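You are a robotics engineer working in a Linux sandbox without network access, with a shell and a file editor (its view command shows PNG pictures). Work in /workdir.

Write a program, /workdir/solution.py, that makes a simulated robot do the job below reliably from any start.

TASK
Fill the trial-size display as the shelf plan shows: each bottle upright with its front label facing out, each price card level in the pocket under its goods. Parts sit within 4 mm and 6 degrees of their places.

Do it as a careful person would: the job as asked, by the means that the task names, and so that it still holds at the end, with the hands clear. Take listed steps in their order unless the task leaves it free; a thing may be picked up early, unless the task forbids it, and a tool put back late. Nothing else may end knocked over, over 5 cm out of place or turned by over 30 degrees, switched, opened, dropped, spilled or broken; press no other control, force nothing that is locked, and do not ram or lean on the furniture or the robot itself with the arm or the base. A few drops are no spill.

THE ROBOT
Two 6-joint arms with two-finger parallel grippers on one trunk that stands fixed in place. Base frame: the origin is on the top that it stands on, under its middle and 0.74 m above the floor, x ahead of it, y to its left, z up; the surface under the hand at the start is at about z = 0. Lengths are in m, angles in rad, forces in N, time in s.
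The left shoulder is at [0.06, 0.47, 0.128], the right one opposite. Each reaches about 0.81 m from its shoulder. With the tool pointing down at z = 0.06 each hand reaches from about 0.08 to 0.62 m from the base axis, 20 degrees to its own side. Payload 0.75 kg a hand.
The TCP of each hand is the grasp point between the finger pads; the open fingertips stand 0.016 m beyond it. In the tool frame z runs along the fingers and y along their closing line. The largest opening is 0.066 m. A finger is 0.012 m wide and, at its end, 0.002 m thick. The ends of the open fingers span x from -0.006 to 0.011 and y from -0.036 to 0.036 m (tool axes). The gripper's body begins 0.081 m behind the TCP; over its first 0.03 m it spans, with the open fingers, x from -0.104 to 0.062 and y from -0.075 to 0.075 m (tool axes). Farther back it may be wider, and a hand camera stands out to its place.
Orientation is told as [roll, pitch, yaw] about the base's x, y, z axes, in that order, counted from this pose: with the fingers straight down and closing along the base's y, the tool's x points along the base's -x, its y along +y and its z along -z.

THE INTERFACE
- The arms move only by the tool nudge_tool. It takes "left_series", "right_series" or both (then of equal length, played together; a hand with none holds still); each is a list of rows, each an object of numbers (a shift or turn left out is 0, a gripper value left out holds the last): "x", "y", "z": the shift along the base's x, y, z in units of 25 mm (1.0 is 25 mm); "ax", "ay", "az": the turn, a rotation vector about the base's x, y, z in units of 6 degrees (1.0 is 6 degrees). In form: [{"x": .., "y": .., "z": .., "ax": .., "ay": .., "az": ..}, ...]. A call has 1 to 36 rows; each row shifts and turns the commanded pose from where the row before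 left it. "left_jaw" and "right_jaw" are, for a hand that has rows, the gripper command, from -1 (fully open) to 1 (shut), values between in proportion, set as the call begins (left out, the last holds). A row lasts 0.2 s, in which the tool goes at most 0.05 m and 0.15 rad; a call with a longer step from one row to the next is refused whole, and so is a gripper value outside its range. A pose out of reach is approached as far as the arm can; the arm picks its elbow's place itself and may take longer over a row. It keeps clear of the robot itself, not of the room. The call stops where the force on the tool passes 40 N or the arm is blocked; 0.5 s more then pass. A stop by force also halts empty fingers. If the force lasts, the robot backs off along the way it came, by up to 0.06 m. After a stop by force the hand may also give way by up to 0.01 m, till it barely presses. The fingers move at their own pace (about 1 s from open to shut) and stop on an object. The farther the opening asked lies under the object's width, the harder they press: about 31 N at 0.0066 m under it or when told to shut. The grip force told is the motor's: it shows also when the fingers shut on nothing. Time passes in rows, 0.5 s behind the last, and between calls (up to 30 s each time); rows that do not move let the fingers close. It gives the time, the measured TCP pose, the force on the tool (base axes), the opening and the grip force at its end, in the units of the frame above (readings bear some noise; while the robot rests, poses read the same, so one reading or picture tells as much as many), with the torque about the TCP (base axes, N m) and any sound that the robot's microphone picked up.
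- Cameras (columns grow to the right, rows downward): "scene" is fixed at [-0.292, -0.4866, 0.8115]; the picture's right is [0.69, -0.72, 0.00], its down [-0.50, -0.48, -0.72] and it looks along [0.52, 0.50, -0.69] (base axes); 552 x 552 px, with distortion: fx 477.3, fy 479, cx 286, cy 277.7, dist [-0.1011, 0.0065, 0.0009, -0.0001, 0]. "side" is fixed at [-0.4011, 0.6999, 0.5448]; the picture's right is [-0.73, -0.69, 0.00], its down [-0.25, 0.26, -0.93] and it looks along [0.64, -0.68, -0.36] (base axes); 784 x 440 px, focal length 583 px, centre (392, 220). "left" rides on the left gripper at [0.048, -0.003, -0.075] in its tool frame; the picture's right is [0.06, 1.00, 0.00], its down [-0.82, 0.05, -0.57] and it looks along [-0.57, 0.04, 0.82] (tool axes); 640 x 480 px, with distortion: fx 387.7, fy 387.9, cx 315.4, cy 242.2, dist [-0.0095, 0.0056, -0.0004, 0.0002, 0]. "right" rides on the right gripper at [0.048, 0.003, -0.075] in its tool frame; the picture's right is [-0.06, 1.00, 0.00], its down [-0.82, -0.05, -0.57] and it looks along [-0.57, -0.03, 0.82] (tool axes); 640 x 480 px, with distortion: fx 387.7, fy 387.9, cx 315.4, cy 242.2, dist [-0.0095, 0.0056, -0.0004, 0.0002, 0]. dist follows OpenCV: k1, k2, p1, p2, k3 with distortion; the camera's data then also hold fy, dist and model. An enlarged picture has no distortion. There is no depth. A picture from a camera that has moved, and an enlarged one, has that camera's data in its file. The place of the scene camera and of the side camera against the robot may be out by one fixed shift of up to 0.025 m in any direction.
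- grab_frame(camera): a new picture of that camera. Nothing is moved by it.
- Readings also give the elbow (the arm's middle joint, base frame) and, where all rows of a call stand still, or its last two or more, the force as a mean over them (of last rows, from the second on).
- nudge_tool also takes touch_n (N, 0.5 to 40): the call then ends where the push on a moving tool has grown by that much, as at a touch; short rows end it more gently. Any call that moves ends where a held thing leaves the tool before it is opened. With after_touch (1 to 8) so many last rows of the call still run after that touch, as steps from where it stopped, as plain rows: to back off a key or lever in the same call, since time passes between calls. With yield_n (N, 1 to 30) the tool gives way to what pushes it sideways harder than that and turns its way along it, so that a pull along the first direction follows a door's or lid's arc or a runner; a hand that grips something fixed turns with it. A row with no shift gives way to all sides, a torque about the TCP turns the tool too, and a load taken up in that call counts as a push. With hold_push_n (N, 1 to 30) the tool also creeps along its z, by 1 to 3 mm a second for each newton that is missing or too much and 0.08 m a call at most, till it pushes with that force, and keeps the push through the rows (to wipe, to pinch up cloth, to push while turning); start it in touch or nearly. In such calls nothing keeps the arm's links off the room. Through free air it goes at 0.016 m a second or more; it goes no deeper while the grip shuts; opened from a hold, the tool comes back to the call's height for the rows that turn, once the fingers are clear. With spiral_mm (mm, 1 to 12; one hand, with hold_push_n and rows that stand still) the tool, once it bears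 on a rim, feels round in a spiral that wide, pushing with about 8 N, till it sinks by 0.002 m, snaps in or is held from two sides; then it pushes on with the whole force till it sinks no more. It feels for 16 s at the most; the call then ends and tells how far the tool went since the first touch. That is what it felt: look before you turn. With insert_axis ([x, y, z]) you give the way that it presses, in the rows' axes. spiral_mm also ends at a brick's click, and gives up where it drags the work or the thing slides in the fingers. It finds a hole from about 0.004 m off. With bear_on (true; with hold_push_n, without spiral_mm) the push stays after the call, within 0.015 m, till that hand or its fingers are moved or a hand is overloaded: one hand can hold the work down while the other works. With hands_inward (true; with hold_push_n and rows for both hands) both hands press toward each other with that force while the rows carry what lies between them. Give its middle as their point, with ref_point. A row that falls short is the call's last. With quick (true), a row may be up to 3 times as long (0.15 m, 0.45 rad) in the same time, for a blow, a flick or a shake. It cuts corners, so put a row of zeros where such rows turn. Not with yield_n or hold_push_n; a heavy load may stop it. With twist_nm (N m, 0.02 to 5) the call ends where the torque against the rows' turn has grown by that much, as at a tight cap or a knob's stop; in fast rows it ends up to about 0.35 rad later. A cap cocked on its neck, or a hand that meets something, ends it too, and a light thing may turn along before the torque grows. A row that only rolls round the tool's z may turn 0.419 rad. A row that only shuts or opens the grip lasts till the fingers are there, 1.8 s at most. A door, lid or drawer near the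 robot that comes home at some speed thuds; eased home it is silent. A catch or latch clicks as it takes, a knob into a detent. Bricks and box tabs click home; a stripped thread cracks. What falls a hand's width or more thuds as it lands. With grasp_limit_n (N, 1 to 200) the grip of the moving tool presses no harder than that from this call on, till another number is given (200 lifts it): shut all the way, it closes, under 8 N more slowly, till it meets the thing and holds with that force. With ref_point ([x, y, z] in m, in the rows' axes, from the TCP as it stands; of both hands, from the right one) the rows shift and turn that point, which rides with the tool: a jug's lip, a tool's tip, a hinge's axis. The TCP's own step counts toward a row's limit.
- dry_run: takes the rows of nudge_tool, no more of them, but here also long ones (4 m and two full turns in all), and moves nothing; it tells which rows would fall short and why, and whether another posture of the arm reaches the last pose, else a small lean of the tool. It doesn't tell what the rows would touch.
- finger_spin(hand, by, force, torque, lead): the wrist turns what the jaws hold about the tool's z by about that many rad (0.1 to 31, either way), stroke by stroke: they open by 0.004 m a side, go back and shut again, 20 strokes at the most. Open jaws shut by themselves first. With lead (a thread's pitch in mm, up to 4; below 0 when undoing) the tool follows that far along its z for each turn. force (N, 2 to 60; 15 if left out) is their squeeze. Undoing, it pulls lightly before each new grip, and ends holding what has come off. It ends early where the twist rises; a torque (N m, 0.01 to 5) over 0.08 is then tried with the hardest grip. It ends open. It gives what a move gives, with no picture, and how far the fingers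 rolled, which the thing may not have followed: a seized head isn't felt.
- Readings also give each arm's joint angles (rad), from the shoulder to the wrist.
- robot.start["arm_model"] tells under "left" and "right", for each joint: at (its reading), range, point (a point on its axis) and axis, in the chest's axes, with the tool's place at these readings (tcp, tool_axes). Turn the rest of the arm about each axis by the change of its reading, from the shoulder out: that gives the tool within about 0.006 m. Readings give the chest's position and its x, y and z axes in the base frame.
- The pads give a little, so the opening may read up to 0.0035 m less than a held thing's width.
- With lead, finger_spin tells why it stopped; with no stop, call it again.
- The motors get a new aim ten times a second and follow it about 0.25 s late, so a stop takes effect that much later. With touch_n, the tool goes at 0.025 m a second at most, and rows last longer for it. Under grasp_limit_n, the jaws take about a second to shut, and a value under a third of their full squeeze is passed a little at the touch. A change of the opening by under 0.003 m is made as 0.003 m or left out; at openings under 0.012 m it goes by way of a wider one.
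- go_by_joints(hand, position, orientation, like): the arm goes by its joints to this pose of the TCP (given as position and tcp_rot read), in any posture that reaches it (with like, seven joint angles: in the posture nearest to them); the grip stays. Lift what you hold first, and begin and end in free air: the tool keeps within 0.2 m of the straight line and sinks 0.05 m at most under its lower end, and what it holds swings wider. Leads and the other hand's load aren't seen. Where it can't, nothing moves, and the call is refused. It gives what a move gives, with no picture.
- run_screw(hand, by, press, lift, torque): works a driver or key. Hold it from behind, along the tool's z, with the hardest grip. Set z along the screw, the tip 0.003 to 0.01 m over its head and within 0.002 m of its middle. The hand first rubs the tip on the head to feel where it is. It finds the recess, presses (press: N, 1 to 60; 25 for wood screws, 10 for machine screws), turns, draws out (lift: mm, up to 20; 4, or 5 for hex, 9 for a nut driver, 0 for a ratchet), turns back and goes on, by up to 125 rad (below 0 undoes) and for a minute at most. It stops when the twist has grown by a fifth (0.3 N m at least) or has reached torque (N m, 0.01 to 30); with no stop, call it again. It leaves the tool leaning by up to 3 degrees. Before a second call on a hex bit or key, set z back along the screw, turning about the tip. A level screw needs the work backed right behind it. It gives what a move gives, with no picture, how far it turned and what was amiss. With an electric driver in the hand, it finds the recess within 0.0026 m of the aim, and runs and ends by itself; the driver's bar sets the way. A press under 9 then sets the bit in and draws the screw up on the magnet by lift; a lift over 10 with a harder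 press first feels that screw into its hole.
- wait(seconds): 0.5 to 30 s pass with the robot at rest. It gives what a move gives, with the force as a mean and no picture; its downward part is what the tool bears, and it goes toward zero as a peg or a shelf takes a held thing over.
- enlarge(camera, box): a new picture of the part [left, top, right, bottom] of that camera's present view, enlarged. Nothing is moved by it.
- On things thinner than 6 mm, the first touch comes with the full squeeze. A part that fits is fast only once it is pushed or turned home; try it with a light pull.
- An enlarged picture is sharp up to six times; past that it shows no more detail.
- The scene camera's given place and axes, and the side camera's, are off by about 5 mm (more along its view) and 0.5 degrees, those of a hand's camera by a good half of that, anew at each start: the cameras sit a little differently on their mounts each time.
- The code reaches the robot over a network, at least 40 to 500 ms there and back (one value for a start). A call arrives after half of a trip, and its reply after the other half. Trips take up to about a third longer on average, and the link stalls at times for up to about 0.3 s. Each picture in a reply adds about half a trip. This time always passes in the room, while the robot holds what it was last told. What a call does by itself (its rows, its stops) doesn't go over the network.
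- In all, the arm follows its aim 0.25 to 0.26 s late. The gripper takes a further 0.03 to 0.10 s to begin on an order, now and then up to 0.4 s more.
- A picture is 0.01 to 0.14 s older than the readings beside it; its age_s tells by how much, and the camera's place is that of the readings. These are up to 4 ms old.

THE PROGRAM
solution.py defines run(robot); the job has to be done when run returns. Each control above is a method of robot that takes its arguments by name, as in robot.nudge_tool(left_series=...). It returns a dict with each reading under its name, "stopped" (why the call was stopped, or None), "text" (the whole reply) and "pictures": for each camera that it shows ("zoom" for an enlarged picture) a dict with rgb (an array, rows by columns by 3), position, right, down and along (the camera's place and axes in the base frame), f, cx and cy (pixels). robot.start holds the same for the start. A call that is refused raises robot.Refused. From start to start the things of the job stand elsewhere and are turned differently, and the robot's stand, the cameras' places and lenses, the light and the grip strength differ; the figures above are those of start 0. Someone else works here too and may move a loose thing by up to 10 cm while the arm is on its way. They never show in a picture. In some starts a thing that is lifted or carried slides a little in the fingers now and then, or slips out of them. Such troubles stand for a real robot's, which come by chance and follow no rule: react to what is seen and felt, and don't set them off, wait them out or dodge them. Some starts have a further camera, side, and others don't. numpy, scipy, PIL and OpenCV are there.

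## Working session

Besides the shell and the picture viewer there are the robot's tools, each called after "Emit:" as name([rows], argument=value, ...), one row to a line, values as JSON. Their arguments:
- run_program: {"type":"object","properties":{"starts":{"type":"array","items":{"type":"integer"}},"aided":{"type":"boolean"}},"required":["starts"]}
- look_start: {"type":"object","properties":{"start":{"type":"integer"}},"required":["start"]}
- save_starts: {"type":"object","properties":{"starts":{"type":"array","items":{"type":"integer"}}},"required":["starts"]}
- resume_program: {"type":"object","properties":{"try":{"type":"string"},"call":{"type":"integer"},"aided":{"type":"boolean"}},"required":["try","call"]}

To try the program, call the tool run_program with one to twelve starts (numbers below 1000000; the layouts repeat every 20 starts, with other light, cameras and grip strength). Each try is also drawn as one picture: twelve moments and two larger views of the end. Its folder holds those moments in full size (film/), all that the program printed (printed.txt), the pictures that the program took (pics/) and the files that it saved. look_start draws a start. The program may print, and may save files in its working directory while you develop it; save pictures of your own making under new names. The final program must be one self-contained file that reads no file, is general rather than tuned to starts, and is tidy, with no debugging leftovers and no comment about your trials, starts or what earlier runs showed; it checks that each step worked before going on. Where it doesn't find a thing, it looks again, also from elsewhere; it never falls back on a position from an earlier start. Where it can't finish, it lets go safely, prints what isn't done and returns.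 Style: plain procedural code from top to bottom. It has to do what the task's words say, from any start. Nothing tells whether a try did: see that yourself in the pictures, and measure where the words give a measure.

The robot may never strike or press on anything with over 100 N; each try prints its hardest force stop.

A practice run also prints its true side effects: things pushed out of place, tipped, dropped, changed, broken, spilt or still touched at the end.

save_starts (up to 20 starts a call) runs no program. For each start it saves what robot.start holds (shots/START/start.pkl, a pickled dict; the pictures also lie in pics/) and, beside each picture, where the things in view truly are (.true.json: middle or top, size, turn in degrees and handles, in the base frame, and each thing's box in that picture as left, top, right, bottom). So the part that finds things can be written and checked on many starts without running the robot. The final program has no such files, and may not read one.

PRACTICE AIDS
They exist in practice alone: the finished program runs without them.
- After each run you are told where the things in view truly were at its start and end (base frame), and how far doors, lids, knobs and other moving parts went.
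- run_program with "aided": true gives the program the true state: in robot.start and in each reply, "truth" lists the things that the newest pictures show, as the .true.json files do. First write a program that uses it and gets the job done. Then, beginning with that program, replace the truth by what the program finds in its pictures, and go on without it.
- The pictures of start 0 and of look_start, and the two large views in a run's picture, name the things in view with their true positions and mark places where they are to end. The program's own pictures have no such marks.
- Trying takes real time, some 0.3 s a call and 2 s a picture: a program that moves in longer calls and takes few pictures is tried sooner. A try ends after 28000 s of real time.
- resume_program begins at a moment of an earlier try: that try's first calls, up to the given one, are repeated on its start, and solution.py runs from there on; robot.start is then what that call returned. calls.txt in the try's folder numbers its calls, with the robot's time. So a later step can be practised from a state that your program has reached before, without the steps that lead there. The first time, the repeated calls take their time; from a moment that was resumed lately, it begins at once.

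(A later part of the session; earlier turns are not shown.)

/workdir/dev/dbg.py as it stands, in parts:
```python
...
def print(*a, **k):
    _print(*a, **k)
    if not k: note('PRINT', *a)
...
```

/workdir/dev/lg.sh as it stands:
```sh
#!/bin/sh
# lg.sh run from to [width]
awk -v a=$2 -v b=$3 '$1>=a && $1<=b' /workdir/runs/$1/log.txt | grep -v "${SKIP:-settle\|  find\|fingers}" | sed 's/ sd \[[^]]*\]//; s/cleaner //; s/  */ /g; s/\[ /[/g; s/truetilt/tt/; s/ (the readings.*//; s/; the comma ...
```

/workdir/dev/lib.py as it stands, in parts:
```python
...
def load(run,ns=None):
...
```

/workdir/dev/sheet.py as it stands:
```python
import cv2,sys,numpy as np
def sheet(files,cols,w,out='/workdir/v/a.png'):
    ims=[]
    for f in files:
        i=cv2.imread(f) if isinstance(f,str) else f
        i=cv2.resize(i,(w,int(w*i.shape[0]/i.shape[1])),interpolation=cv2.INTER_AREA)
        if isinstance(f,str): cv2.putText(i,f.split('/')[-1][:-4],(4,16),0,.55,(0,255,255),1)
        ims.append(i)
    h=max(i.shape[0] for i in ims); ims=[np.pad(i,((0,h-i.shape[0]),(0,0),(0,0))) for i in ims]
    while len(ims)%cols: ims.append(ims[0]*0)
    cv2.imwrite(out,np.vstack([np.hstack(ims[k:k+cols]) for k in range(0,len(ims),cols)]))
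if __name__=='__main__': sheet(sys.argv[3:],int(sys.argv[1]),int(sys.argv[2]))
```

```bash
cd /workdir && ls runs/032_start117 | grep -v "^im" | head -20; ls runs/032_start117/film | head -20; dev/lg.sh 032_start211 1200 1415 250; dev/lg.sh 032_start211 2930 3200 230 | grep -v inspect
```

```text
calls.txt
film
film.png
log.pkl
log.txt
pics
printed.txt
solution.py
00_0s.png
01_85s.png
02_149s.png
03_312s.png
04_491s.png
05_767s.png
06_1050s.png
07_1300s.png
08_1602s.png
09_2187s.png
10_2687s.png
11_3088s.png
1206 AGAIN toilet bottle
1206 locate toilet bottle im154-157 score 0.82 q 0.53 col 0.31 front 1.7 at [292.2 322.9 17.3] 58 tilt 90 | err [0.9 0.5 1. ] yaw 1 tt 91 moved [-17.6 -19.1 -10.6 -36.2 74.3 14.9] sc97/176 ri51/133 le100/171 si102/171
1216 AGAIN floor bottle
1216 locate floor bottle im158-161 score 0.99 q 0.64 col 0.59 front 1.9 at [385. 402.6 16.9] -161 tilt 91 | err [0.9 0.8 0.9] yaw -0 tt 90 moved [9. 0. 16.8 -20.2 88.8 9.9] sc112/181 ri30/75 le81/114 si116/154
1216 AGAIN bathroom bottle
1216 locate bathroom bottle im158-161 score 0.73 q 0.56 col 0.36 front 0.6 at [539.3 388. 17.4] -43 tilt 90 | err [1.1 -2.3 0.6] yaw -1 tt 90 moved [34.9 -13.1 17.1 48.1 76.9 -17.3] sc94/164 ri0/0 le0/0 si83/142
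1216 watch fl 0.92/0.2 fl 0.00/2.6 to 0.81/0.1 to 0.71/0.1 ba -0.12/1.9 ba 0.72/0.2 di 0.87/0.1
1216 CARRY call 505 floor bottle left cost 11.7 thick 56 [385. 402.6 16.9] -> [120. 182.1 0. ] az -165 pitch -45 cpu 7.1
1253 locate floor bottle im162-165 score 1.11 q 0.69 col 0.73 front 3.6 at [385.1 402.7 16.3] -161 tilt 90 | err [0.9 1.3 1. ] yaw 0 tt 90 moved [0.1 0. -0.7 1.7 -0. 0.4] le97/128 sc99/153 ri45/76 si127/172
1270 PRINT pick: out of the left arm's reach
1270 PRINT Recovering from a mishap with the floor bottle.
1308 held44 floor bottle im166-169 score 0.94 q 0.59 col 0.57 front 1.8 at [123.3 182.8 26.1] -165 tilt 1 | err [-0.8 -0.2 -2. ] yaw -0 tt 1 moved [3.6 0.5 -1.8 0.2 -1.4 0.3] le21/85 sc121/172 ri93/128 si47/87
1308 to go [3.3 0.7 26.1 0.2 -1.4 0.2]
1329 held44 floor bottle im170-173 score 0.92 q 0.57 col 0.58 front 1.3 at [119.1 181.9 -1.3] -165 tilt 0 | err [-1.2 0.5 -2.5] yaw -0 tt 1 moved [0.2 0.4 -0.2 0. -0.1 -0.1] le21/85 sc112/164 ri113/164 si51/99
1329 to go [-0.9 -0.2 -1.3 -0.2 0.1 -0. ]
1349 locate floor bottle im174-177 score 0.94 q 0.59 col 0.61 front 1.4 at [118.2 182.5 -0.5] -165 tilt 0 | err [-1.1 -0.1 0.4] yaw -0 tt 0 moved [-0.9 0.6 -0.5 -0.1 0. -0. ] le58/152 sc122/171 ri123/173 si68/130
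1382 AGAIN floor bottle
1382 locate floor bottle im178-181 score 0.74 q 0.55 col 0.44 front 0.1 at [119.2 182.5 -0.8] -167 tilt 0 | err [-0.4 0.2 0. ] yaw -2 tt 0 moved [1.1 0. -0.3 -0.2 -0.2 -1.6] sc112/166 ri0/0 le0/0 si84/187
1396 locate floor bottle im178-182 score 0.89 q 0.58 col 0.53 front 0.9 at [119.4 182.3 -1.1] -165 tilt 0 | err [-0.3 0.1 -0.3] yaw -1 tt 0 moved [0.2 -0.2 -0.3 -0.1 -0.1 1.1] sc112/171 ri0/0 le0/0 si86/189 le131/198
1413 watch fl 0.91/0.2 fl 0.74/0.1 to 0.76/0.1 to 0.71/0.1 ba 0.73/0.1 ba 0.73/0.3 di 0.87/0.1
1413 CARRY call 578 toilet bottle left cost 7.5 thick 22 [292.2 322.9 17.3] -> [403.6 46.3 71.2] az 0 pitch 52 cpu 1.1
2937 watch ba 0.73/0.2
2937 NO CARRY
2937 INSPECT
2974 watch di 0.90/0.1 ba 0.91/0.1 fl 0.87/0.1 to 0.91/0.1
2988 watch fl 0.96/0.1 fl 0.92/0.1 to 0.91/0.3 to 0.91/0.3 ba 0.72/0.3 ba 0.84/0.2 di 0.78/0.2 di 0.65/0.5
2988 NO CARRY
2988 INSPECT
3031 watch di 0.90/0.1 ba 0.90/0.1 fl 0.89/0.2 to 0.91/0.1
3047 AGAIN disinfectant bottle
3047 locate disinfectant bottle im416-421 score 0.68 q 0.62 col 0.48 front 0.2 at [404.2 134.4 71.5] -4 tilt 0 | err [-0.2 -0.7 0.4] yaw -4 tt 0 moved [-0.2 -1.2 -0.2 -0.1 0.3 -4.5] le55/73 ri0/0 sc43/109 ri14/16 le76/104 si93/142
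3066 locate disinfectant bottle im416-422 score 0.73 q 0.63 col 0.53 front 0.5 at [403.5 134.9 71.5] -1 tilt 0 | err [-0.6 -0.3 0.4] yaw -2 tt 0 moved [-0.6 0.5 -0. 0.1 0.1 2.6] le47/68 ri0/0 sc44/110 ri15/17 le74/101 si93/141 le8
3066 watch fl 0.96/0.2 fl 0.92/0.2 to 0.88/0.3 to 0.91/0.3 ba 0.76/0.5 ba 0.82/0.1 di 0.79/0.2 di 0.68/0.8
3066 NO CARRY
3066 INSPECT
3113 watch di 0.92/0.1 ba 0.92/0.1 fl 0.87/0.1 to 0.92/0.1
3128 watch fl 0.94/0.2 fl 0.90/0.1 to 0.93/0.3 to 0.84/0.3 ba 0.75/0.2 ba 0.83/0.1 di 0.79/0.2 di 0.63/0.0
3128 NO CARRY
3128 INSPECT
3173 watch di 0.87/0.1 ba 0.91/0.1 fl 0.83/0.2 to 0.86/0.1
3189 watch fl 0.94/0.2 fl 0.89/0.1 to 0.89/0.3 to 0.91/0.3 ba 0.72/0.4 ba 0.85/0.1 di 0.79/0.2 di 0.60/0.0
3189 PRINT Not done: the bathroom bottle in the front row.
3197 FINAL floor 0 tries 1 miss 0.21 [-0.8 -0. ] (0.038, 0.0, 0)
3197 FINAL floor 1 tries 4 miss 0.29 [0.7 -0. ] (0.145, 0.0, 0)
3197 FINAL floor 2 tries 2 miss 0.25 [0.7 -0. ] (0.115, 0.0, 0)
3197 FINAL disinfectant 0 tries 1 miss 0.20 [0.2 -1. ] (0.038, 0.0, 2)
3197 FINAL disinfectant 1 tries 2 miss 0.40 [0.7 -1. ] (0.138, 0.0, 0)
3197 FINAL disinfectant 2 tries 1 miss 0.24 [-0.3 1. ] (0.108, 0.0, 0)
3197 FINAL toilet 0 tries 1 miss 0.33 [0.2 1. ] (0.038, 0.0, 0)
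3197 FINAL toilet 1 tries 3 miss 0.22 [0.7 0. ] (0.147, 0.0, 0)
3197 FINAL toilet 2 tries 1 miss 0.22 [-0.3 -1. ] (0.117, 0.0, 0)
3197 FINAL bathroom 0 tries 1 miss 0.19 [0.2 -1. ] (0.038, 0.0, 1)
3197 FINAL bathroom 1 tries 2 miss 0.41 [0.7 1. ] (0.145, 1.0, 0)
3197 FINAL bathroom 2 tries 0 miss 99.00 [68.7 1. ] (0.145, 1.0, 0)
3197 PRINT mem 432 cpu 431 pics 438 calls 1299 time 3196.9
```

```bash
cd /workdir && cat src/e_motion.py; cat src/b_models.py | sed -n 100,228p
```

```text
# ---------------------------------------------------------------- keeping clear

def chain(start, end, radii):
    """Balls of these radii (mm), evenly spread from start to end."""
    points = np.moveaxis(np.linspace(start, end, len(radii)), 0, -2)
    return np.concatenate([points, np.broadcast_to(np.array(radii)[:, None] * MM, points.shape[:-1] + (1,))], -1)


def moved_balls(T, balls):
    points = apply(T, balls[:, :3])
    return np.concatenate([points, np.broadcast_to(balls[:, 3:], points.shape[:-1] + (1,))], -1)


HAND_BALLS = np.vstack([balls_at(grid([-4, 19], np.linspace(-58, 58, 6), [-97]), 20),
                        balls_at([(-80, 0, -108), (-45, 0, -110), (50, 0, -84), (0, 0, -140)], [34, 28, 16, 38])])
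ROBOT_BALLS = np.vstack([chain((0, 0, .02), (-.005, 0, .08), [58, 45]), chain((-.015, 0, .13), (-.14, 0, .63), [30] * 12),
                         *[chain(shoulder * [1, 1, -.2], shoulder, [115, 70, 60]) for shoulder in SHOULDERS.values()]])

# The robot keeps each hand 10 mm from its arm's foot, which is two upright cylinders of these radii and heights.
FOOT_RADII, FOOT_HEIGHTS = np.array([(108, 38), (74, 158)]) * MM


def hand_balls(gap):
    fingers = [(x, side * (gap / 2 / MM + y), z, radius) for side in (-1, 1)
               for x, y, z, radius in ((4, 1.5, 11, 5.5), (5, 2.5, 1, 8), (5, 4, -14, 11), (6, 7, -34, 15), (7, 11, -60, 20))]
    return np.vstack([np.array(fingers) * MM, HAND_BALLS])


def arm_balls(arm, q, gap):
    elbow, wrist, _ = elbow_and_wrist(arm.name, q + arm.errors[:6])
    links = chain(wrist + arm.errors[6:9], elbow + arm.errors[6:9], [48, 45, 38, 32, 35, 45, 68])
    return np.concatenate([moved_balls(true_tool(arm, q), hand_balls(gap)), links], -2)


def robot_balls(arms):
    balls = [ROBOT_BALLS]
    for arm in arms:
        shoulder, q = SHOULDERS[arm.name] + arm.errors[6:9], arm.q + arm.errors[:6]
        corner = shoulder + about(2, q[0]) @ about(1, q[1]) @ (UPPER_ARM * UP)
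        balls += [arm_balls(arm, arm.q, arm.gap), chain(shoulder, corner, [40, 38, 36, 36, 36, 36, 40, 50])]
    return np.vstack(balls)


def room_around(balls, boxes, others):
    """For each set of balls, its least distance from the top, from the boxes and from the other balls."""
    frames, corners = boxes
    flat = balls.reshape(-1, 4).astype(np.float32)
    nearest = flat[:, 2].copy()
    for frame, (low, high) in zip(frames.astype(np.float32), corners.astype(np.float32)):
        local = frame[:3, :3] @ flat[:, :3].T + frame[:3, 3:]
        outside = np.maximum(np.maximum(low[:, None] - local, local - high[:, None]), 0)
        nearest = np.minimum(nearest, np.sqrt((outside * outside).sum(0)))
    others = others.astype(np.float32)
    for first in range(0, len(flat), 10000):
        part = slice(first, first + 10000)
        squares = (flat[part, :3] ** 2).sum(1)[:, None] - 2 * flat[part, :3] @ others[:, :3].T + (others[:, :3] ** 2).sum(1)
        nearest[part] = np.minimum(nearest[part], (np.sqrt(abs(squares)) - others[:, 3]).min(1))
    return (nearest - flat[:, 3]).reshape(balls.shape[:-1]).min(-1)


def room_by_foot(arm, q, gap):
    """How much nearer to the arm's own foot the robot would let the hand go, at each of these joint readings."""
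    x, y, z, radius = np.moveaxis(moved_balls(tool_for(arm.name, q), hand_balls(gap)), -1, 0)[..., None]
    aside = np.hypot(x - SHOULDERS[arm.name][0], y - SHOULDERS[arm.name][1]) - FOOT_RADII
    return (np.hypot(np.maximum(aside, 0), np.maximum(z - FOOT_HEIGHTS, 0)) - radius).min((-2, -1)) - 10 * MM


def solids(world, but=None):
    return [thing for thing in world.fixtures + world.parts if thing is not but]


def obstacles(world, but=None):
    return box_set(solids(world, but) + world.no_go)


def clearance(world, arm, q):
    """How much room the arm and what it holds would have at each of these joint readings."""
    balls = arm_balls(arm, q, arm.gap)
    if arm.held:
        balls = np.concatenate([balls, moved_balls(true_tool(arm, q) @ arm.grip, arm.held.model.balls)], -2)
    room = room_around(balls, obstacles(world, arm.held), robot_balls([other_arm(world, arm)]))
    return np.minimum(room, room_by_foot(arm, q, arm.gap))


def other_arm(world, arm):
    return world.arms[world.arms[0] is arm]


def play(q):
    """How far the joints are from the ends of their ranges."""
    return np.minimum(q - JOINT_RANGES[:, 0], JOINT_RANGES[:, 1] - q).min(-1)


def joint_line(start, end):
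    return np.linspace(start, end, int(length((end - start) * LEVERS) / .012) + 3)


def toll(room):
    """How many times its length a way counts where it leaves this much room."""
    return 1 + (1.3 * MARGIN / np.maximum(room, 2 * MM)) ** 3


def waypoints(arm, ends, count):
    """Joint readings, scattered over the space between and round these two, through which a way might lead."""
    tools = true_tool(arm, ends)
    low, high = tools[:, :3, 3].min(0) - (.22, .12, .03), tools[:, :3, 3].max(0) + (.08, .12, .2)
    between = true_tool(arm, ends[0] + rng.random((count, 1)) * (ends[1] - ends[0]))
    between[:, :3, 3] = rng.uniform(low, high, (count, 3))
    close = [nudged(tool, rng.normal(size=(count // 12, 6)) * [.025, .025, .025, .06, .06, .1] + [0, 0, .04, 0, 0, 0]) for tool in tools]
    above = [raised(tool, np.arange(.02, .2, .02)) for tool in tools]
    q = readings_for(arm, np.vstack([nudged(between, rng.normal(size=(count, 6)) * [0, 0, 0, .2, .2, .25]), *close, *above]))
    return q[play(q) > 0]


def cheapest_way(nodes, pairs, guesses, cost, hop):
    """The cheapest way from the first node to the second over these pairs, whose guessed costs are checked as needed."""
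    costs, checked = dict(zip(map(tuple, np.sort(pairs)), guesses)), set()
    for _ in range(400):
        graph = csr_matrix((np.fromiter(costs.values(), float) + hop, np.transpose(list(costs))), (len(nodes),) * 2)
        distances, previous = dijkstra(graph, False, 1, return_predecessors=True)
        if distances[0] > 1e5:
            break
        way = [0]
        while way[-1] != 1:
            way.append(previous[way[-1]])
        fresh = {(min(pair), max(pair)) for pair in zip(way, way[1:])} - checked
        if not fresh:
            return nodes[way]
        costs.update({pair: cost(*nodes[list(pair)]) for pair in fresh})
        checked |= fresh
    return None


def route(world, arm, goal):
    """Joint readings that lead from where the arm is to goal, by a way that is short and roomy."""
    ends = np.array([arm.q, goal])
    room = clearance(world, arm, ends)
    if room[1] < -6 * MM or play(goal) < -.1:
        raise Trouble('the %s arm cannot get there' % arm.name)

    def least(q, margin, widening):
        return np.minimum((room - 2 * MM + widening * length((q[:, None] - ends) * LEVERS)).min(1), margin)

    def cost(start, end):
        q = joint_line(start, end)
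        gaps = clearance(world, arm, q)
        return length((end - start) * LEVERS) * toll(gaps).mean() + 1e6 * (gaps < least(q, 6 * MM, .05)).any()

    direct = joint_line(*ends)
    if (clearance(world, arm, direct) > least(direct, 2 * MARGIN, .3)).all():
        return [goal]
    for count in (2500, 6000, 12000):
        nodes = waypoints(arm, ends, count)
        gaps = clearance(world, arm, nodes)
        free = gaps > least(nodes, 6 * MM, .05)
        nodes, tolls = np.vstack([ends, nodes[free]]), toll(np.r_[room, gaps[free]])
        spans, neighbours = cKDTree(nodes * LEVERS).query(nodes * LEVERS, range(2, min(len(nodes), 16) + 1))
        pairs = np.column_stack([np.repeat(np.arange(len(nodes)), neighbours.shape[1]), neighbours.ravel()])
        way = cheapest_way(nodes, pairs, spans.ravel() * tolls[pairs].mean(1), cost, .005)
        if way is not None:
            way = np.vstack([ends, way[1:-1]])
            pairs = np.column_stack(np.triu_indices(len(way), 1))
            return cheapest_way(way, pairs, length((way[pairs[:, 0]] - way[pairs[:, 1]]) * LEVERS), cost, .08)[1:]
    raise Trouble('no free way for the %s arm' % arm.name)


# ---------------------------------------------------------------- moving

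def take_readings(world, reply):
    for arm in world.arms:
        arm.q, arm.gap = joints_for(arm.name, read_tool(reply, arm.name)), reply[arm.name + '_finger_gap']
        if arm.held:
            arm.held.T = true_tool(arm, arm.q) @ arm.grip


def command(world, arm, rows, **options):
    reply = world.robot.nudge_tool(**{arm.name + '_series': rows}, **options)
    take_readings(world, reply)
    if reply['stopped'] or any('out of reach' in key for key in reply):
        arm.aim, arm.sag = read_tool(reply, arm.name), USUAL_SAG
        raise Trouble('the %s arm stopped: %s' % (arm.name, reply['stopped'] or 'out of reach'))


def drive(world, arm, path, speed):
    """Ease the arm along these closely spaced joint readings, leading each joint by its sag and its friction."""
    tools = tool_for(arm.name, path)
    steps = offset(tools[1:], tools[:-1])
    marks = np.r_[0, np.cumsum(np.maximum(length(steps[:, :3]) / .032, length(steps[:, 3:]) / .1))]
    order = np.arange(int(marks[-1] / speed) + 3)
    shares = np.cumsum(np.minimum(np.minimum(order + 1, len(order) - order), 3))
    q, slack, aims, rows = arm.q, 0, [], []
    for mark in shares / shares[-1] * marks[-1]:
        last, q = q, np.array([np.interp(mark, marks, joint) for joint in path.T])
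        slack = np.clip(slack + (q - last) / .002, -1, 1)
        aims.append(q + arm.sag + FRICTION * slack)
    for aim in tool_for(arm.name, np.array(aims + aims[-1:] * 3 + [q + arm.sag])):
        step, arm.aim = offset(aim, arm.aim), aim
        parts = int(max(length(step[:3]) / .048, length(step[3:]) / .14)) + 1
        rows += [dict(zip(('x', 'y', 'z', 'ax', 'ay', 'az'), map(float, step / parts / ROW_UNITS)))] * parts
    for first in range(0, len(rows), 36):
        command(world, arm, rows[first:first + 36])
    arm.sag = np.clip(arm.sag + (q - arm.q) * np.clip(marks[-1] / 3, .55, .9), -.09, .09)


def travel_to_readings(world, arm, goal):
    arm.fix = pose()
    for q in route(world, arm, goal):
        path = np.linspace(arm.q, q, 40)
        drive(world, arm, path, np.clip(clearance(world, arm, path).min() / .035, .3, .7 if arm.held else .9))


def travel(world, arm, T):
    arm.fix = pose()
    travel_to_readings(world, arm, readings_for(arm, T))


def glide(world, arm, T, speed=.25):
    """Move the tool in a straight line."""
    now = true_tool(arm, arm.q)
    path = readings_for(arm, nudged(now, np.outer(np.linspace(0, 1, 12), offset(T, now))))
    if play(path[-1]) < min(-.12, play(arm.q)):
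        raise Trouble('out of the %s arm\'s reach' % arm.name)
    drive(world, arm, path, speed)


def settle(world, arm, T, within=.8 * MM):
    """Bring the tool to this pose, and correct what the soft joints leave over; it does not push on against something."""
    misses, sags = [], []
    for _ in range(6):
        misses.append(offset(T, true_tool(arm, arm.q)) * [1, 1, 1, .1, .1, .1])
        sags.append(arm.sag)
        if max(length(misses[-1].reshape(2, 3))) < within:
            break
        if len(misses) > 2 and length(misses[-1]) > 2 * MM and length(misses[-1] - misses[-3]) < .7 * MM:
            arm.sag = sags[-3]
            break
        glide(world, arm, T)


def set_fingers(world, arm, gap):
    command(world, arm, [{}] * 3, **{arm.name + '_jaw': float(1 - 2 * gap / OPEN)})
        across, upward = np.linspace(-.85, .85, 12) * half + middle, np.arange(foot + 3, top - 2, 3.)
        for z, angle, rise, swing in ((foot, across, -1, 0), (top, across, 1, 0),
                                      (upward, middle - half, 0, -1), (upward, middle + half, 0, 1)):
            z, angle = np.broadcast_arrays(z, angle)
            points = surface(z, angle)
            round_, up = unit(surface(z, angle + .01) - points), unit(surface(z + .1, angle) - points)
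            edges.append(edge_points(points * MM, round_ if rise else up, rise * up + swing * round_, spec.colour,
                                     np.cross(up, round_)))
    if spec.labels[0][1] < spec.band[1]:
        points = surface(spec.band[1], np.linspace(-45, 45, 12) * DEG)
        edges.append(edge_points(points * MM, unit(np.gradient(points, axis=0)), UP, 'light', (-1, 0, 0)))
    foot, top = spec.band
    bands = [surface(*grid(heights, np.linspace(-43, 43, 9) * DEG + side).T) * MM
             for side in (0, np.pi) for heights in (np.linspace(foot + 2, top - 2, 4), np.linspace(top + 3, top + 22, 4))]
    on_cap = middles[..., 2] > spec.collar
    chosen = np.searchsorted(np.cumsum(areas) / areas.sum(), np.arange(110) * .618034 % 1)
    depth, width, height = sections[:, 1].max(), sections[:, 2].max(), sections[-1, 0]
    radius, _, side, _ = section_at(sections, spec.collar + 3)
    cap, all_round, waist = (0, side, spec.collar + 10.5), np.arange(0, 360, 15), 2 * section_at(sections, 78)[1]
    holds_lying = [hold_at(cap, all_round, 135, 2 * radius, 35, (4, 0, 10))]
    if waist < 58:
        holds_lying.append(hold_at((0, 0, 78), all_round if width == depth else [0, 180], 135, waist, 66, (4, 0, 4)))
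    return Record(
        sections=sections * [MM, MM, MM, MM, 1], mesh=mesh * MM, middles=middles * MM, normals=normals,
        collar=spec.collar * MM, colour=spec.colour, crisp=spec.crisp, bands=np.reshape(bands, (2, 2, -1, 3)), edges=np.vstack(edges),
        spots=np.vstack([spots(middles.reshape(-1, 3)[[k]], normals.reshape(-1, 3)[k],
                               spec.cap if on_cap.flat[k] else 'pale' if on_label.flat[k] else spec.colour) for k in chosen]),
        boxes=np.array([[(-depth, -width, 0), (depth, width, spec.collar - 5)],
                        [(-radius, side - radius, spec.collar - 5), (radius, side + radius, height)]]) * MM,
        balls=balls_at(surface(*grid(np.linspace(2, spec.collar - 12, 5), np.arange(8) * np.pi / 4).T), 3),
        hold=hold_at(cap, all_round, 60, 2 * radius, 46), holds_lying=holds_lying,
        lift=28 * MM, poise=6 * MM, dip=-2.5 * MM, middle=np.array([[0, 0, height / 2]]) * MM)


def frame_lines(y, z, inside, channel):
    """The four sides of a rectangle that is printed on a card; inside is 1 if the channel is higher there."""
    corners = [(-.5, y[0], z[0]), (-.5, y[1], z[0]), (-.5, y[1], z[1]), (-.5, y[0], z[1])]
    return [line(a, b, inside * np.cross((1, 0, 0), unit(np.subtract(b, a))), channel, (-1, 0, 0), step=2.5)
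            for a, b in zip(corners, corners[1:] + corners[:1])]


def card_model(colour):
    front, patch = (-1, 0, 0), grid([0], [18.5, 21, 34, 37], [30.5, 35, 39.5, 44, 49])
    foot, right, _, left = frame_lines((-39, 39), (0, 51), 1, 'any')
    edges = [foot, right, left] + frame_lines((-37.7, 15.5), (29.3, 49.3), 1, 'light')
    edges += [line((x, -39, 51), (x, 39, 51), (-x * 2, 0, 0), 'light', UP, step=3) for x in (-.5, .5)]
    edges.append(line((-.5, -38, 28.1), (-.5, 38, 28.1), -UP, 'light', front, step=2.5))
    for y in ((-36.4, -1.1), (1.1, 36.4)):
        foot, right, _, left = frame_lines(y, (2, 20), -1, 'amber')
        edges += [foot, right, left] + [line((-.5, y[0], z), (-.5, y[1], z), way * UP, 'green', front, step=2.5) for z, way in ((20, -1), (25.9, 1))]
    return Record(
        edges=np.vstack(edges), boxes=np.array([[(-.5, -39, 0), (.5, 39, 51)]]) * MM, middle=np.array([[0, 0, 25.5]]) * MM,
        patch=spots(patch, front, colour),
        spots=np.vstack([spots(patch, front, colour),
                         spots(grid([0], np.linspace(-33, 11, 6), [31, 39.5, 47]), front, 'pale'),
                         spots(grid([0], [-34, -5, 5, 9, 30, 34], [23]), front, 'red'),
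                         spots(grid([0], [-38, 0, 38], [21, 26.5]), front, 'yellow')]),
        balls=balls_at(grid([0], np.linspace(-38, 38, 5), [1, 25, 50]), 2),
        hold=hold_at((0, 0, 46), [-90, 90], 45, 1, 17), lift=50 * MM, poise=35 * MM, dip=23 * MM)


def rail_model():
    front, back, half, along = -12.5, 16, 184, np.linspace(-178, 178, 19)
    edges = [line((x, -half, z), (x, half, z), (np.sign(x), 0, z - 2.5), outer=1, step=9) for x in (front, back) for z in (0, 5)]
    edges += [line((front, y, z), (back, y, z), (0, np.sign(y), z - 2.5), outer=1, step=1.5) for y in (-half, half) for z in (0, 5)]
    boxes = [[(front, -half, 0), (back, half, 5)], [(-4.5, -181, 0), (-2.5, 181, 24.5)], [(2.5, -181, 0), (4.5, 181, 24.5)]]
    slots = grid([0], [138, 46, -46, -138], [4]) * MM
    cards = [card_model('goods').spots[::3] + np.r_[slot, 0, 0, 0, 0] for slot in slots]
    return Record(boxes=np.array(boxes) * MM, edges=np.vstack(edges), slots=slots, spots=np.vstack([
        *cards, spots(grid([-8, 11], along, [5]), UP, 'wood'), spots(grid([-35, 38], along[::3], [0]), UP, 'pale'),
        spots(grid([-8, -2, 4, 10], [-178, -172, 172, 178], [5]), UP, 'wood'),
        spots(grid([-8, -2, 4, 10], [-200, -192, 192, 200], [0]), UP, 'pale')]))


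def display_model():
    half, lip, rails = 181, (-79, 11.3), [(-59.5, 41, 9), (9.4, 71.2, 77.5)]
    boxes = [[(lip[0], -half, 0), (-68, half, lip[1])], [(-68, -half, 0), (9, half, 41)],
             [(9, -half, 0), (79.5, half, 71.2)], [(77.5, -half, 0), (79.5, half, 94.3)]]
    edges = [line((x, -half, z), (x, half, z), toward, outer=1)
             for x, z, toward in ((lip[0], 0, (-1, 0, -1)), (*lip, (-1, 0, 1)), (79.5, 94.3, (1, 0, 1)))]
    for front, floor, back in rails:
        boxes.append([(front, -half, floor), (front + 2.7, half, floor + 6)])
        edges += [line((front + 1.35 - 1.35 * s, -half, floor + 6), (front + 1.35 - 1.35 * s, half, floor + 6), (s, 0, 0))
                  for s in (-1, 1)]
        for y in (-180, -90, 0, 90, 180):
            boxes.append([(front + 2.7, y - 1.35, floor), (back, y + 1.35, floor + 7.8)])
            edges += [line((front + 5, y + 1.35 * s, floor + 7.8), (back - 2, y + 1.35 * s, floor + 7.8), (0, -s, 0), step=2.5)
                      for s in (-1, 1) if y * s < 180]
    for s in (-1, 1):
        y = s * half
        boxes.append([(58, y + s - 1, 0), (81, y + s + 1, 96)])
        edges += [line((a, y, 0), (b, y, 0), (0, s, -1), outer=1) for a, b in ((lip[0], -48), (-13, 57))]
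        edges += [line((x, y, a), (x, y, b), (-1, s, 0), outer=1) for x, a, b in ((lip[0], 0, lip[1]), (-68, lip[1], 41), (9, 49, 71))]
        edges += [line((8.7, s * 75.3, 51.3), (8.7, s * 75.3, 70.7), (0, -s, 0), step=1.3),
                  line((8.7, -75.3, 61 + 9.7 * s), (8.7, 75.3, 61 + 9.7 * s), (0, 0, -s), step=2.5)]
    across = np.linspace(-165, 165, 10)
    return Record(boxes=np.array(boxes) * MM, edges=np.vstack(edges), spots=np.vstack([
        spots(grid([9], np.linspace(-68, 68, 14), [61]), (-1, 0, 0), 'yellow'),
        spots(grid([9], [-160, -110, 110, 160], [61]), (-1, 0, 0), 'slate'),
        spots(grid([-68], across, [20]), (-1, 0, 1), 'slate'), spots(grid([77], across, [82]), (-1, 0, 1), 'slate'),
        *[spots(grid([-50, -15, 20, 55], [s * half], [25]), (0, s, 0), 'slate') for s in (-1, 1)],
        spots(grid([-105], across, [0]), UP, 'pale'), spots(grid([-60, -30, 0, 30, 60], [-215, 215], [0]), UP, 'pale')]))


def on_board(across, upward):
    """Points on the leaning face of the shelf plan; across runs to the left."""
    u, w = grid(across, upward).T
    return np.column_stack([w * np.sin(28 * DEG), u, 2 + w * np.cos(28 * DEG)])


def board_model():
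    normal, lanes = (-np.cos(28 * DEG), 0, np.sin(28 * DEG)), np.array([148.5, 49.5, -49.5, -148.5])
    steps = [[(z * np.tan(28 * DEG) - 2, -210, z), (193, 210, z + 33.2)] for z in np.arange(8) * 33.2]
    drawings = [spots(np.vstack([on_board(lane + np.array([-3, 6, 15]), [99, 170, 177]), on_board(lane - np.array([14, 23]), [198])]),
                      normal, 'goods') for lane in lanes]
    return Record(boxes=np.array(steps) * MM, drawings=drawings, spots=np.vstack([
        *drawings, spots(on_board(np.add.outer(lanes, [-42, -10, 20, 42]).ravel(), [27, 46]), normal, 'yellow'),
        spots(on_board([-198, -99, 0, 99, 198], [30, 60, 84]), normal, 'slate'),
        spots(on_board([-195, -99, 0, 99, 195], [105, 150, 200, 243]), normal, 'pale'),
        spots(on_board(lanes - 10, [66]), normal, 'pale')]))


def fingers_model():
    """The outline of the fully open fingers in the tool frame, as the hand's own camera sees it."""
    return Record(boxes=np.zeros((0, 2, 3)), edges=np.vstack([
        line((a[0], y, a[1]), (b[0], y, b[1]), toward, step=step) for y in (-33, 33) for a, b, toward, step in (
            ((-.3, 15.9), (8, 15.9), UP, .5), ((-1.5, 14.9), (-8.4, -29), (-1, 0, 0), 1.5), ((9.6, 14.9), (22.1, -24), (1, 0, 0), 1.5))]))
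```

View /workdir/runs/032_start117/film/07_1300s.png

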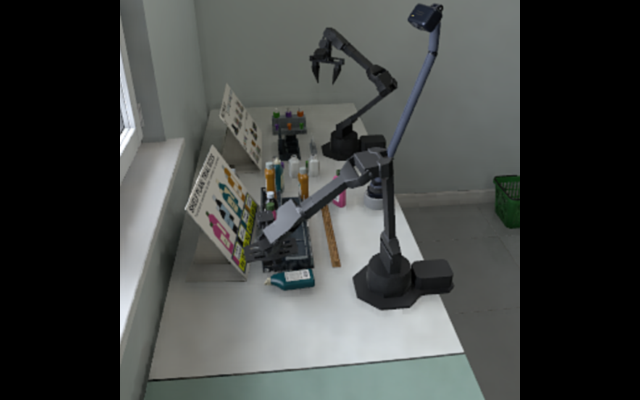

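```bash
cd /workdir && python3 - <<'E'
import pickle, numpy as np, glob
L=pickle.load(open('runs/032_start117/log.pkl','rb'))
print(type(L), len(L))
L = L if isinstance(L,list) else L['log'] if 'log' in L else L
last=None
for d in L:
    for t in d['truth']:
        if 'leaflet' in t['name']:
            k=(tuple(t['centre']),t['yaw'],t['tilt'])
            if k!=last: print(d['n'],round(d['time']),d['name'],t); last=k
E
```

```text
<class 'list'> 590
434 2358 right {'name': 'tester leaflet', 'centre': [0.59, -0.493, 0.133], 'size': [0.42, 0.193, 0.265], 'yaw': -97.0, 'tilt': 0, 'foot_top_z': [0.0, 0.265]}
```

```bash
cd /workdir && dev/lg.sh 032_start117 1330 3100 200 | grep "CARRY\|SHOVE\|PRINT\|FAULT\|AGAIN\|INSPECT"; grep -l leaflet shots/*/pics/*.true.json | head -30; python3 - <<'E'
import json,glob
for f in sorted(glob.glob('/workdir/shots/*/pics/*.true.json')):
    d=json.load(open(f)); 
    d=d if isinstance(d,list) else d.get('things',d.get('truth',[]))
    for t in d:
        if 'leaflet' in t['name']: print(f.split('/')[3], f.split('/')[-1], t['centre'], t['yaw'])
E
```

```text
1373 AGAIN toilet bottle
1376 CARRY call 721 toilet bottle left cost 10.8 thick 22 [249.7 413. 17.6] -> [135. 127.9 0. ] az -120 pitch 52 cpu 4.1
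1499 CARRY call 783 toilet bottle left cost 0.9 thick 22 [135.6 125.9 -0.1] -> [384.5 125. 71.2] az -30 pitch 7 cpu 0.1
1611 CARRY call 850 floor bottle left cost 0.9 thick 24 [132.8 -18.7 -1.1] -> [316.5 305. 41. ] az -15 pitch -0 cpu 0.0
1654 FAULT topple floor bottle 90.0
1663 PRINT pick: toppled
1663 PRINT Recovering from a mishap with the floor bottle.
1680 AGAIN floor bottle
1690 CARRY call 892 bathroom bottle left cost 3.9 thick 24 [266.1 -52.5 -0.7] -> [105. 202.9 0. ] az -30 pitch 15 cpu 5.2
1712 PRINT pick: the bathroom bottle is not where it was
1712 PRINT Recovering from a mishap with the bathroom bottle.
1725 AGAIN bathroom bottle
1745 CARRY call 921 bathroom bottle left cost 4.0 thick 24 [273.3 -50.3 -0.5] -> [120. 202.9 0. ] az 0 pitch 15 cpu 5.4
1860 CARRY call 982 floor bottle left cost 11.6 thick 24 [147.3 -102.4 15.9] -> [316.5 305. 41. ] az 0 pitch 82 cpu 1.1
2262 CARRY call 1204 disinfectant bottle right cost 5.4 thick 23 [528.5 -97.5 0.5] -> [135. 37.9 0. ] az 120 pitch 22 cpu 3.1
2319 FAULT topple disinfectant bottle 210.0
2328 PRINT pick: toppled
2328 PRINT Recovering from a mishap with the disinfectant bottle.
2346 AGAIN disinfectant bottle
2367 CARRY call 1252 toilet bottle right cost 3.5 thick 22 [357.9 -142.1 -0.2] -> [135. 22.9 0. ] az 45 pitch 7 cpu 6.0
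2447 CARRY call 1300 disinfectant bottle right cost 11.3 thick 45 [562.4 -79.3 23.5] -> [105. -82.1 0. ] az 150 pitch 60 cpu 2.9
2584 CARRY call 1362 toilet bottle left cost 0.8 thick 22 [135.8 23.1 -0.4] -> [316.5 125. 41. ] az -15 pitch 7 cpu 0.0
2711 CARRY call 1447 disinfectant bottle left cost 1.1 thick 23 [105.5 -81. -0.4] -> [316.5 215. 41. ] az -180 pitch 7 cpu 0.0
2816 CARRY call 1512 bathroom bottle left cost 0.9 thick 24 [118.9 200.4 -0.8] -> [316.5 35. 41. ] az -30 pitch 7 cpu 0.0
2906 NO CARRY
2906 INSPECT
2948 AGAIN floor bottle
2948 CARRY call 1585 floor bottle left cost 0.9 thick 24 [387. 302.9 71.6] -> [384.5 305. 71.2] az -30 pitch 7 cpu 0.0
3040 NO CARRY
3040 INSPECT
3088 PRINT mem 401 cpu 504 pics 590 calls 1671 time 3088.1
```

View /workdir/runs/032_start117/film.png

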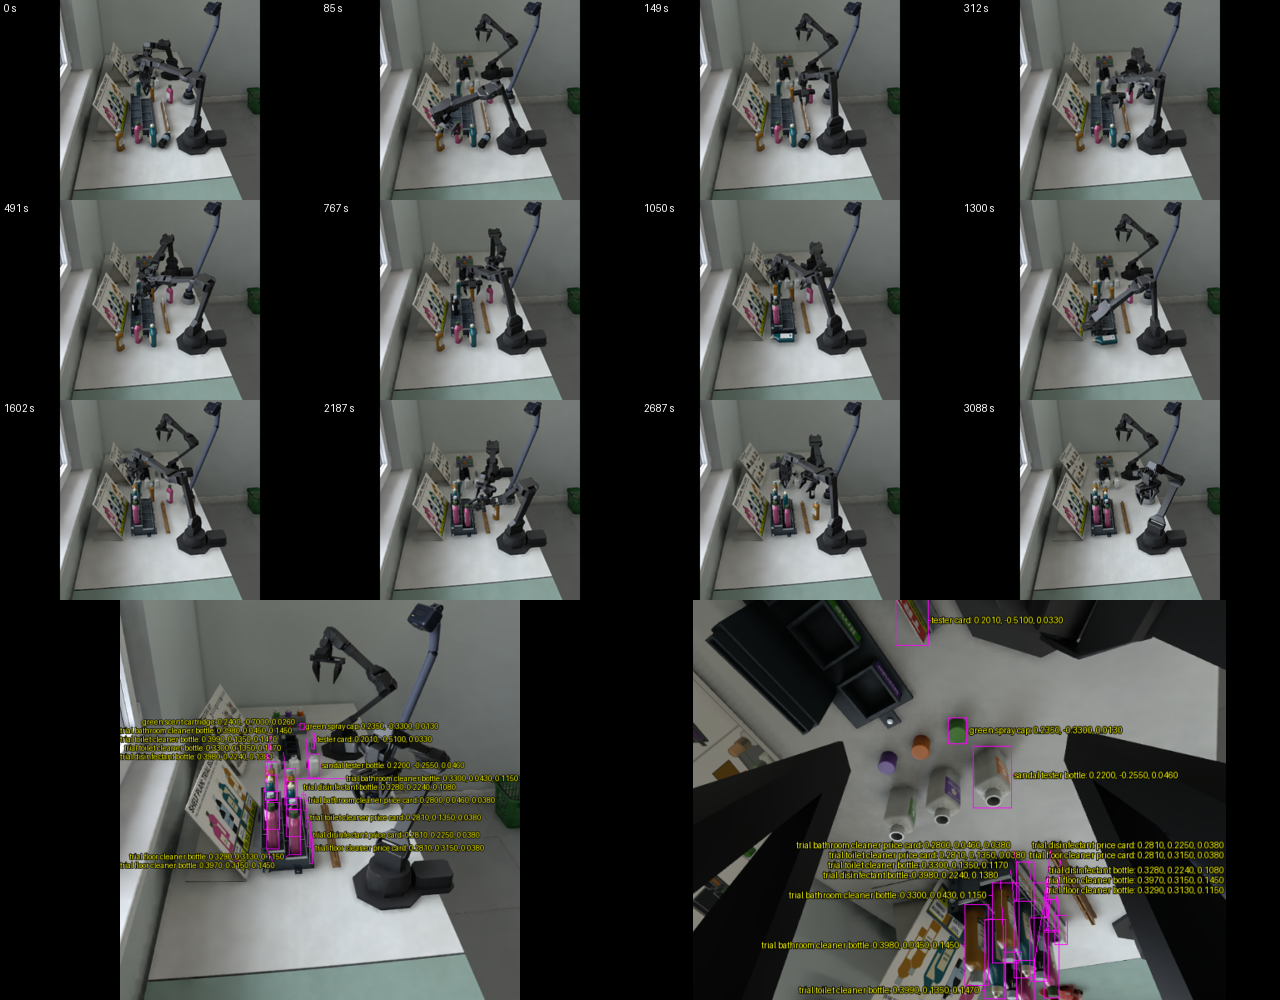

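```bash
cd /workdir && python3 - <<'E'
import pickle, numpy as np, glob, os
seen={}
for f in sorted(glob.glob('runs/*/log.pkl')):
    try: L=pickle.load(open(f,'rb'))
    except Exception as e: continue
    s=int(f.split('start')[1].split('/')[0])
    for d in L:
        for t in d.get('truth') or []:
            if 'leaflet' in t['name']:
                seen.setdefault((s%20,tuple(t['centre']),t['yaw']),[]).append(f.split('/')[1])
for k in sorted(seen): print(k, len(seen[k]), sorted(set(seen[k]))[:3])
E
grep -rh "leaflet" runs/032_start117/*.txt runs/032_start117/pics/*.json 2>/dev/null | head -5
```

```text
(2, (0.546, -0.656, 0.133), -93.0) 1 ['028_start182']
(17, (0.59, -0.493, 0.133), -97.0) 1 ['032_start117']
```

```bash
cd /workdir && cat dev/lib.py; cat src/c_arms.py | sed -n 1,60p
```

```text
import glob,pickle,sys
for _f in sorted(glob.glob('/workdir/src/?_*.py')): exec(compile(open(_f).read(),_f,'exec'))
np.set_printoptions(linewidth=200,suppress=True,precision=2)
from sheet import sheet
def kind_of(name): return [k for k in BOTTLES if k in name][0]
def truth_pose(t):
    return pose(np.array(t['centre'])-[0,0,t['size'][2]/2],about(2,(t['yaw']+90)*DEG))
def old_views(run):
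    out=[]
    for d in pickle.load(open(run+'/log.pkl','rb')):
        if 'im' in d:
            v=make_view(dict(list(d['pictures'].values())[0],rgb=cv2.imread(f"{run}/im{d['im']:03d}.png")[...,::-1])); v.d=d; v.n=d['im']; v.name=d['cam']; v.T0=v.T.copy(); out.append(v)
    return out
def draw(v,things,others=None,k=2,box=None,gamma=.7):
    im=cv2.resize((255*(v.rgb[...,::-1]/255.)**gamma).astype(np.uint8),None,fx=k,fy=k,interpolation=cv2.INTER_CUBIC); U=[]
    for t in things:
        e=edges_in_sight(t,v,things if others is None else others)
        if not len(e): continue
        f=candidates(v,e,.7*MM); ok=(f.clear*np.exp(-.5*(f.places/f.widths)**2)).max(1); U.append(f.pixels)
        for u,o in zip(f.pixels,ok): cv2.circle(im,tuple(int(a) for a in ((u+.5)*k-.5)*16),20,(0,255,0) if o>.4 else (0,0,255),-1,cv2.LINE_AA,4)
    if box and U:
        U=np.vstack(U)*k; c=(U.min(0)+U.max(0))/2; r=max((U.max(0)-U.min(0)).max()/2*1.15,60)
        im=cv2.getRectSubPix(im,(int(2*r),int(2*r)),tuple(map(float,c)))
    return im
PAL=np.array([(160,60,220),(0,140,230),(140,130,0),(0,0,0),(255,255,255),(0,255,255),(110,90,80),(0,160,0),(40,70,120),(0,0,220),(0,0,0)],np.uint8)
def classes(v):
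    m=colour_maps(v)[0].copy(); m[4]*=1.2; m[6]*=.8; m[8]*=.9; m[10]=-1; im=PAL[m.argmax(0)]; im[m.max(0)<.25]=(170,170,170); return im
D=display_model()
def load(run,ns=None):
    V={}
    for d in pickle.load(open(f'/workdir/runs/{run}/log.pkl','rb')):
        if ns is not None and d['n'] not in ns: continue
        rgb=cv2.imread(f"/workdir/runs/{run}/im{d['n']:03d}.jpg")[...,::-1]; T=d['T']
        v=make_view(dict(rgb=rgb,f=d['focal'][0],fy=d['focal'][1],cx=d['centre'][0],cy=d['centre'][1],position=T[:3,3],right=T[:3,0],down=T[:3,1],along=T[:3,2]))
        v.arms={h:Record(name=h,fix=pose(),side=1 if h=="left" else -1,**a) for h,a in d['arms'].items()}
        for k in ('n','name','balls','covariance','q','truth','tag','display','time','call','parts'): setattr(v,k,d[k])
        if v.name in v.arms: mask_fingers(v,v.arms[v.name])
        else: v.free=np.unpackbits(d['free'])[:v.free.size].reshape(v.free.shape)
        V[v.n]=v
    return V
def rectify(v,T,u,w,k=8):
    "u: y range (left to right as seen from the front), w: z range, plane x=0 of T"
    ys=np.arange(u[0],u[1],np.sign(u[1]-u[0])/k); zs=np.arange(w[1],w[0],-1/k); P=np.stack(np.broadcast_arrays(0,ys[None],zs[:,None]),-1)*MM
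    im=sample(v.rgb,project(v,apply(T,P.reshape(-1,3))).reshape(len(zs),len(ys),2))[...,::-1]; im=(255*(im/255.)**.7).astype(np.uint8).copy()
    for i,y in enumerate(ys):
        if abs(y-round(y/5)*5)<.5/k: cv2.line(im,(i,0),(i,8),(0,0,255)); round(y)%10 or cv2.putText(im,str(round(y)),(i-10,20),0,.4,(0,0,255))
    for i,z in enumerate(zs):
        if abs(z-round(z/5)*5)<.5/k: cv2.line(im,(0,i),(8,i),(0,0,255)); cv2.putText(im,str(round(z)),(10,i+4),0,.4,(0,0,255))
    return im
def frame(v,y0): return v.display@pose((-.3534,-y0,0))
def true_of(v,name,y0,near=None):
    ts=[t for t in v.truth if name in t['name']]
    Ts=[frame(v,y0)@truth_pose(t) for t in ts]
    return min(Ts,key=lambda T:0 if near is None else length(T[:3,3]-near)) if Ts else None
def reg(v,others=()):
    d=Record(model=D,T=v.display); fit([d],[v],[(v,v.T,spread(3,3,.6,.6))],[3,2,1.3,.8,.5],list(others)); return d
MODELS={(s,k):bottle_model(BOTTLES[k]) if s=='bottle' else card_model(BOTTLES[k].colour) for s in ('bottle','card') for k in BOTTLES}
def world_at(run,n=None,time=None):
    L=pickle.load(open(f'/workdir/runs/{run}/log.pkl','rb'))
    d=[d for d in L if (d['n']==n if n else d['time']<=time)][-1]
    w=Record(display=Record(model=D,T=d['display']),places=[],d=d)
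    w.parts=[Record(name=k+' '+s,sort=s,kind=k,T=T,model=MODELS[s,k],failures=[]) for s,k,T in d['parts']]
    w.fixtures=[w.display]
    if len(d['fixtures'])==3:
        w.board,w.rail=Record(model=board_model(),T=d['fixtures'][1]),Record(model=rail_model(),T=d['fixtures'][2]); w.fixtures+=[w.board,w.rail]
    w.no_go=[Record(T=d['display'],model=Record(boxes=np.array(NO_GO)*MM))]
    w.arms=[Record(name=h,side=1 if h=='left' else -1,fix=pose(),sightings=[],**a) for h,a in d['arms'].items()]
    for a in w.arms:
        if a.held:
            t=true_tool(a,a.q); a.held=min([p for p in w.parts if p.name==a.held],key=lambda p:length(p.T[:2,3]-t[:2,3])); a.grip=inverse(t)@a.held.T
    for kind,y in zip(['floor cleaner','disinfectant','toilet cleaner','bathroom cleaner'],(135,45,-45,-135)):
        for row,(sort,x,z) in enumerate(ROWS): w.places.append(Record(sort=sort,kind=kind,row=row,T=w.display.T@pose(np.array([x,y,z])*MM),part=None,tries=0))
    ys=[T[1,3] for s,k,T in [d for d in L if len(d['parts'])>=8][0]['parts']]; w.span=min(ys),max(ys)
    w.cameras={n:Record(arm=None) for n in ('left','right','scene','side')}
    return w
def heading(T): return np.arctan2(-T[..., 0, 1], T[..., 1, 1])
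# ---------------------------------------------------------------- the arms

SHOULDERS = {'left': np.array([.06, .47, .128]), 'right': np.array([.06, -.47, .128])}
UPPER_ARM, FOREARM, HAND = np.array([.06, 0, .3]), .3, .2
JOINT_RANGES = np.array([(-2.9, 2.9), (-1.7, 1.15), (.4, 2.95), (-2.7, 2.7), (.35, 2.1), (-2.85, 2.85)])
FLANGE = np.array([[0, 0, 1.], [0, 1, 0], [-1, 0, 0]])
OPEN = .066
# A finger and its root, each by two cross-sections in mm: z, extent in x, and extent outward from the pad.
FINGER_PIECES = [[(17, (-2.5, 10.5), (-.7, 3.5)), (-50, (-15, 27.5), (-.7, 21))], [(-49, (-15, 29), (0, 32)), (-72, (-15, 31), (0, 32))]]
ROW_UNITS = np.r_[[25 * MM] * 3, [6 * DEG] * 3]
FRICTION = np.array([1.5, 11, 5, 1.5, 2, 1.5]) * 1e-3
USUAL_SAG = np.array([0, -8, -10, 0, 0, 0]) * 1e-3
LEVERS = np.array([.45, .45, .4, .2, .25, .12])
MARGIN = 22 * MM
# Where the left hand looks the top over from: x, y from the display's middle, z, azimuth and pitch.
# The right hand does the mirror image.
LOOKOUTS = [(.16, .16, .35, -.2, -.15), (.4, .4, .34, -1.75, .1)]
INNERMOST = .16
# What is calibrated for each arm, by its likely size: the joints' offsets, the place of the arm's foot,
# and the camera's pose on the hand.
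LIKELY_ERRORS = np.r_[[.04] * 6, [.015, .015, .002], [.5 * MM] * 3, [.3 * DEG] * 3]


def elbow_and_wrist(name, q):
    upper = about(2, q[..., 0]) @ about(1, q[..., 1])
    fore = upper @ about(1, q[..., 2] - np.pi / 2)
    elbow = SHOULDERS[name] + upper @ UPPER_ARM
    return elbow, elbow + FOREARM * fore[..., 0], fore


def tool_for(name, q):
    _, wrist, fore = elbow_and_wrist(name, q)
    axes = fore @ about(0, q[..., 3]) @ about(1, q[..., 4]) @ about(0, q[..., 5]) @ FLANGE
    return pose(wrist + HAND * axes[..., 2], axes)


def joints_for(name, T):
    x, y, z = np.moveaxis(T[..., :3, 3] - HAND * T[..., :3, 2] - SHOULDERS[name], -1, 0)
    upper, bend, span = length(UPPER_ARM), np.arctan2(UPPER_ARM[0], UPPER_ARM[2]), np.sqrt(x * x + y * y + z * z)
    waist = np.arctan2(y, x)
    shoulder = np.arctan2(np.hypot(x, y), z) - bend - np.arccos(np.clip((upper ** 2 + span ** 2 - FOREARM ** 2) / (2 * upper * span), -1, 1))
    elbow = np.pi + bend - np.arccos(np.clip((upper ** 2 + FOREARM ** 2 - span ** 2) / (2 * upper * FOREARM), -1, 1))
    M = about(1, np.pi / 2 - shoulder - elbow) @ about(2, -waist) @ T[..., :3, :3] @ FLANGE.T
    return np.stack([waist, shoulder, elbow, np.arctan2(M[..., 1, 0], -M[..., 2, 0]),
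                     np.arccos(np.clip(M[..., 0, 0], -1, 1)), np.arctan2(M[..., 0, 1], M[..., 0, 2])], -1)


def true_tool(arm, q, errors=None):
    errors = arm.errors if errors is None else errors
    return arm.fix @ pose(errors[..., 6:9]) @ tool_for(arm.name, q + errors[..., :6])


def true_camera(arm, q, errors=None):
    errors = arm.errors if errors is None else errors
    return true_tool(arm, q, errors) @ nudged(arm.mount, errors[..., 9:])


def readings_for(arm, T):
    """The joint readings at which the tool truly has the pose T."""
    return joints_for(arm.name, inverse(arm.fix @ pose(arm.errors[6:9])) @ T) - arm.errors[:6]
```

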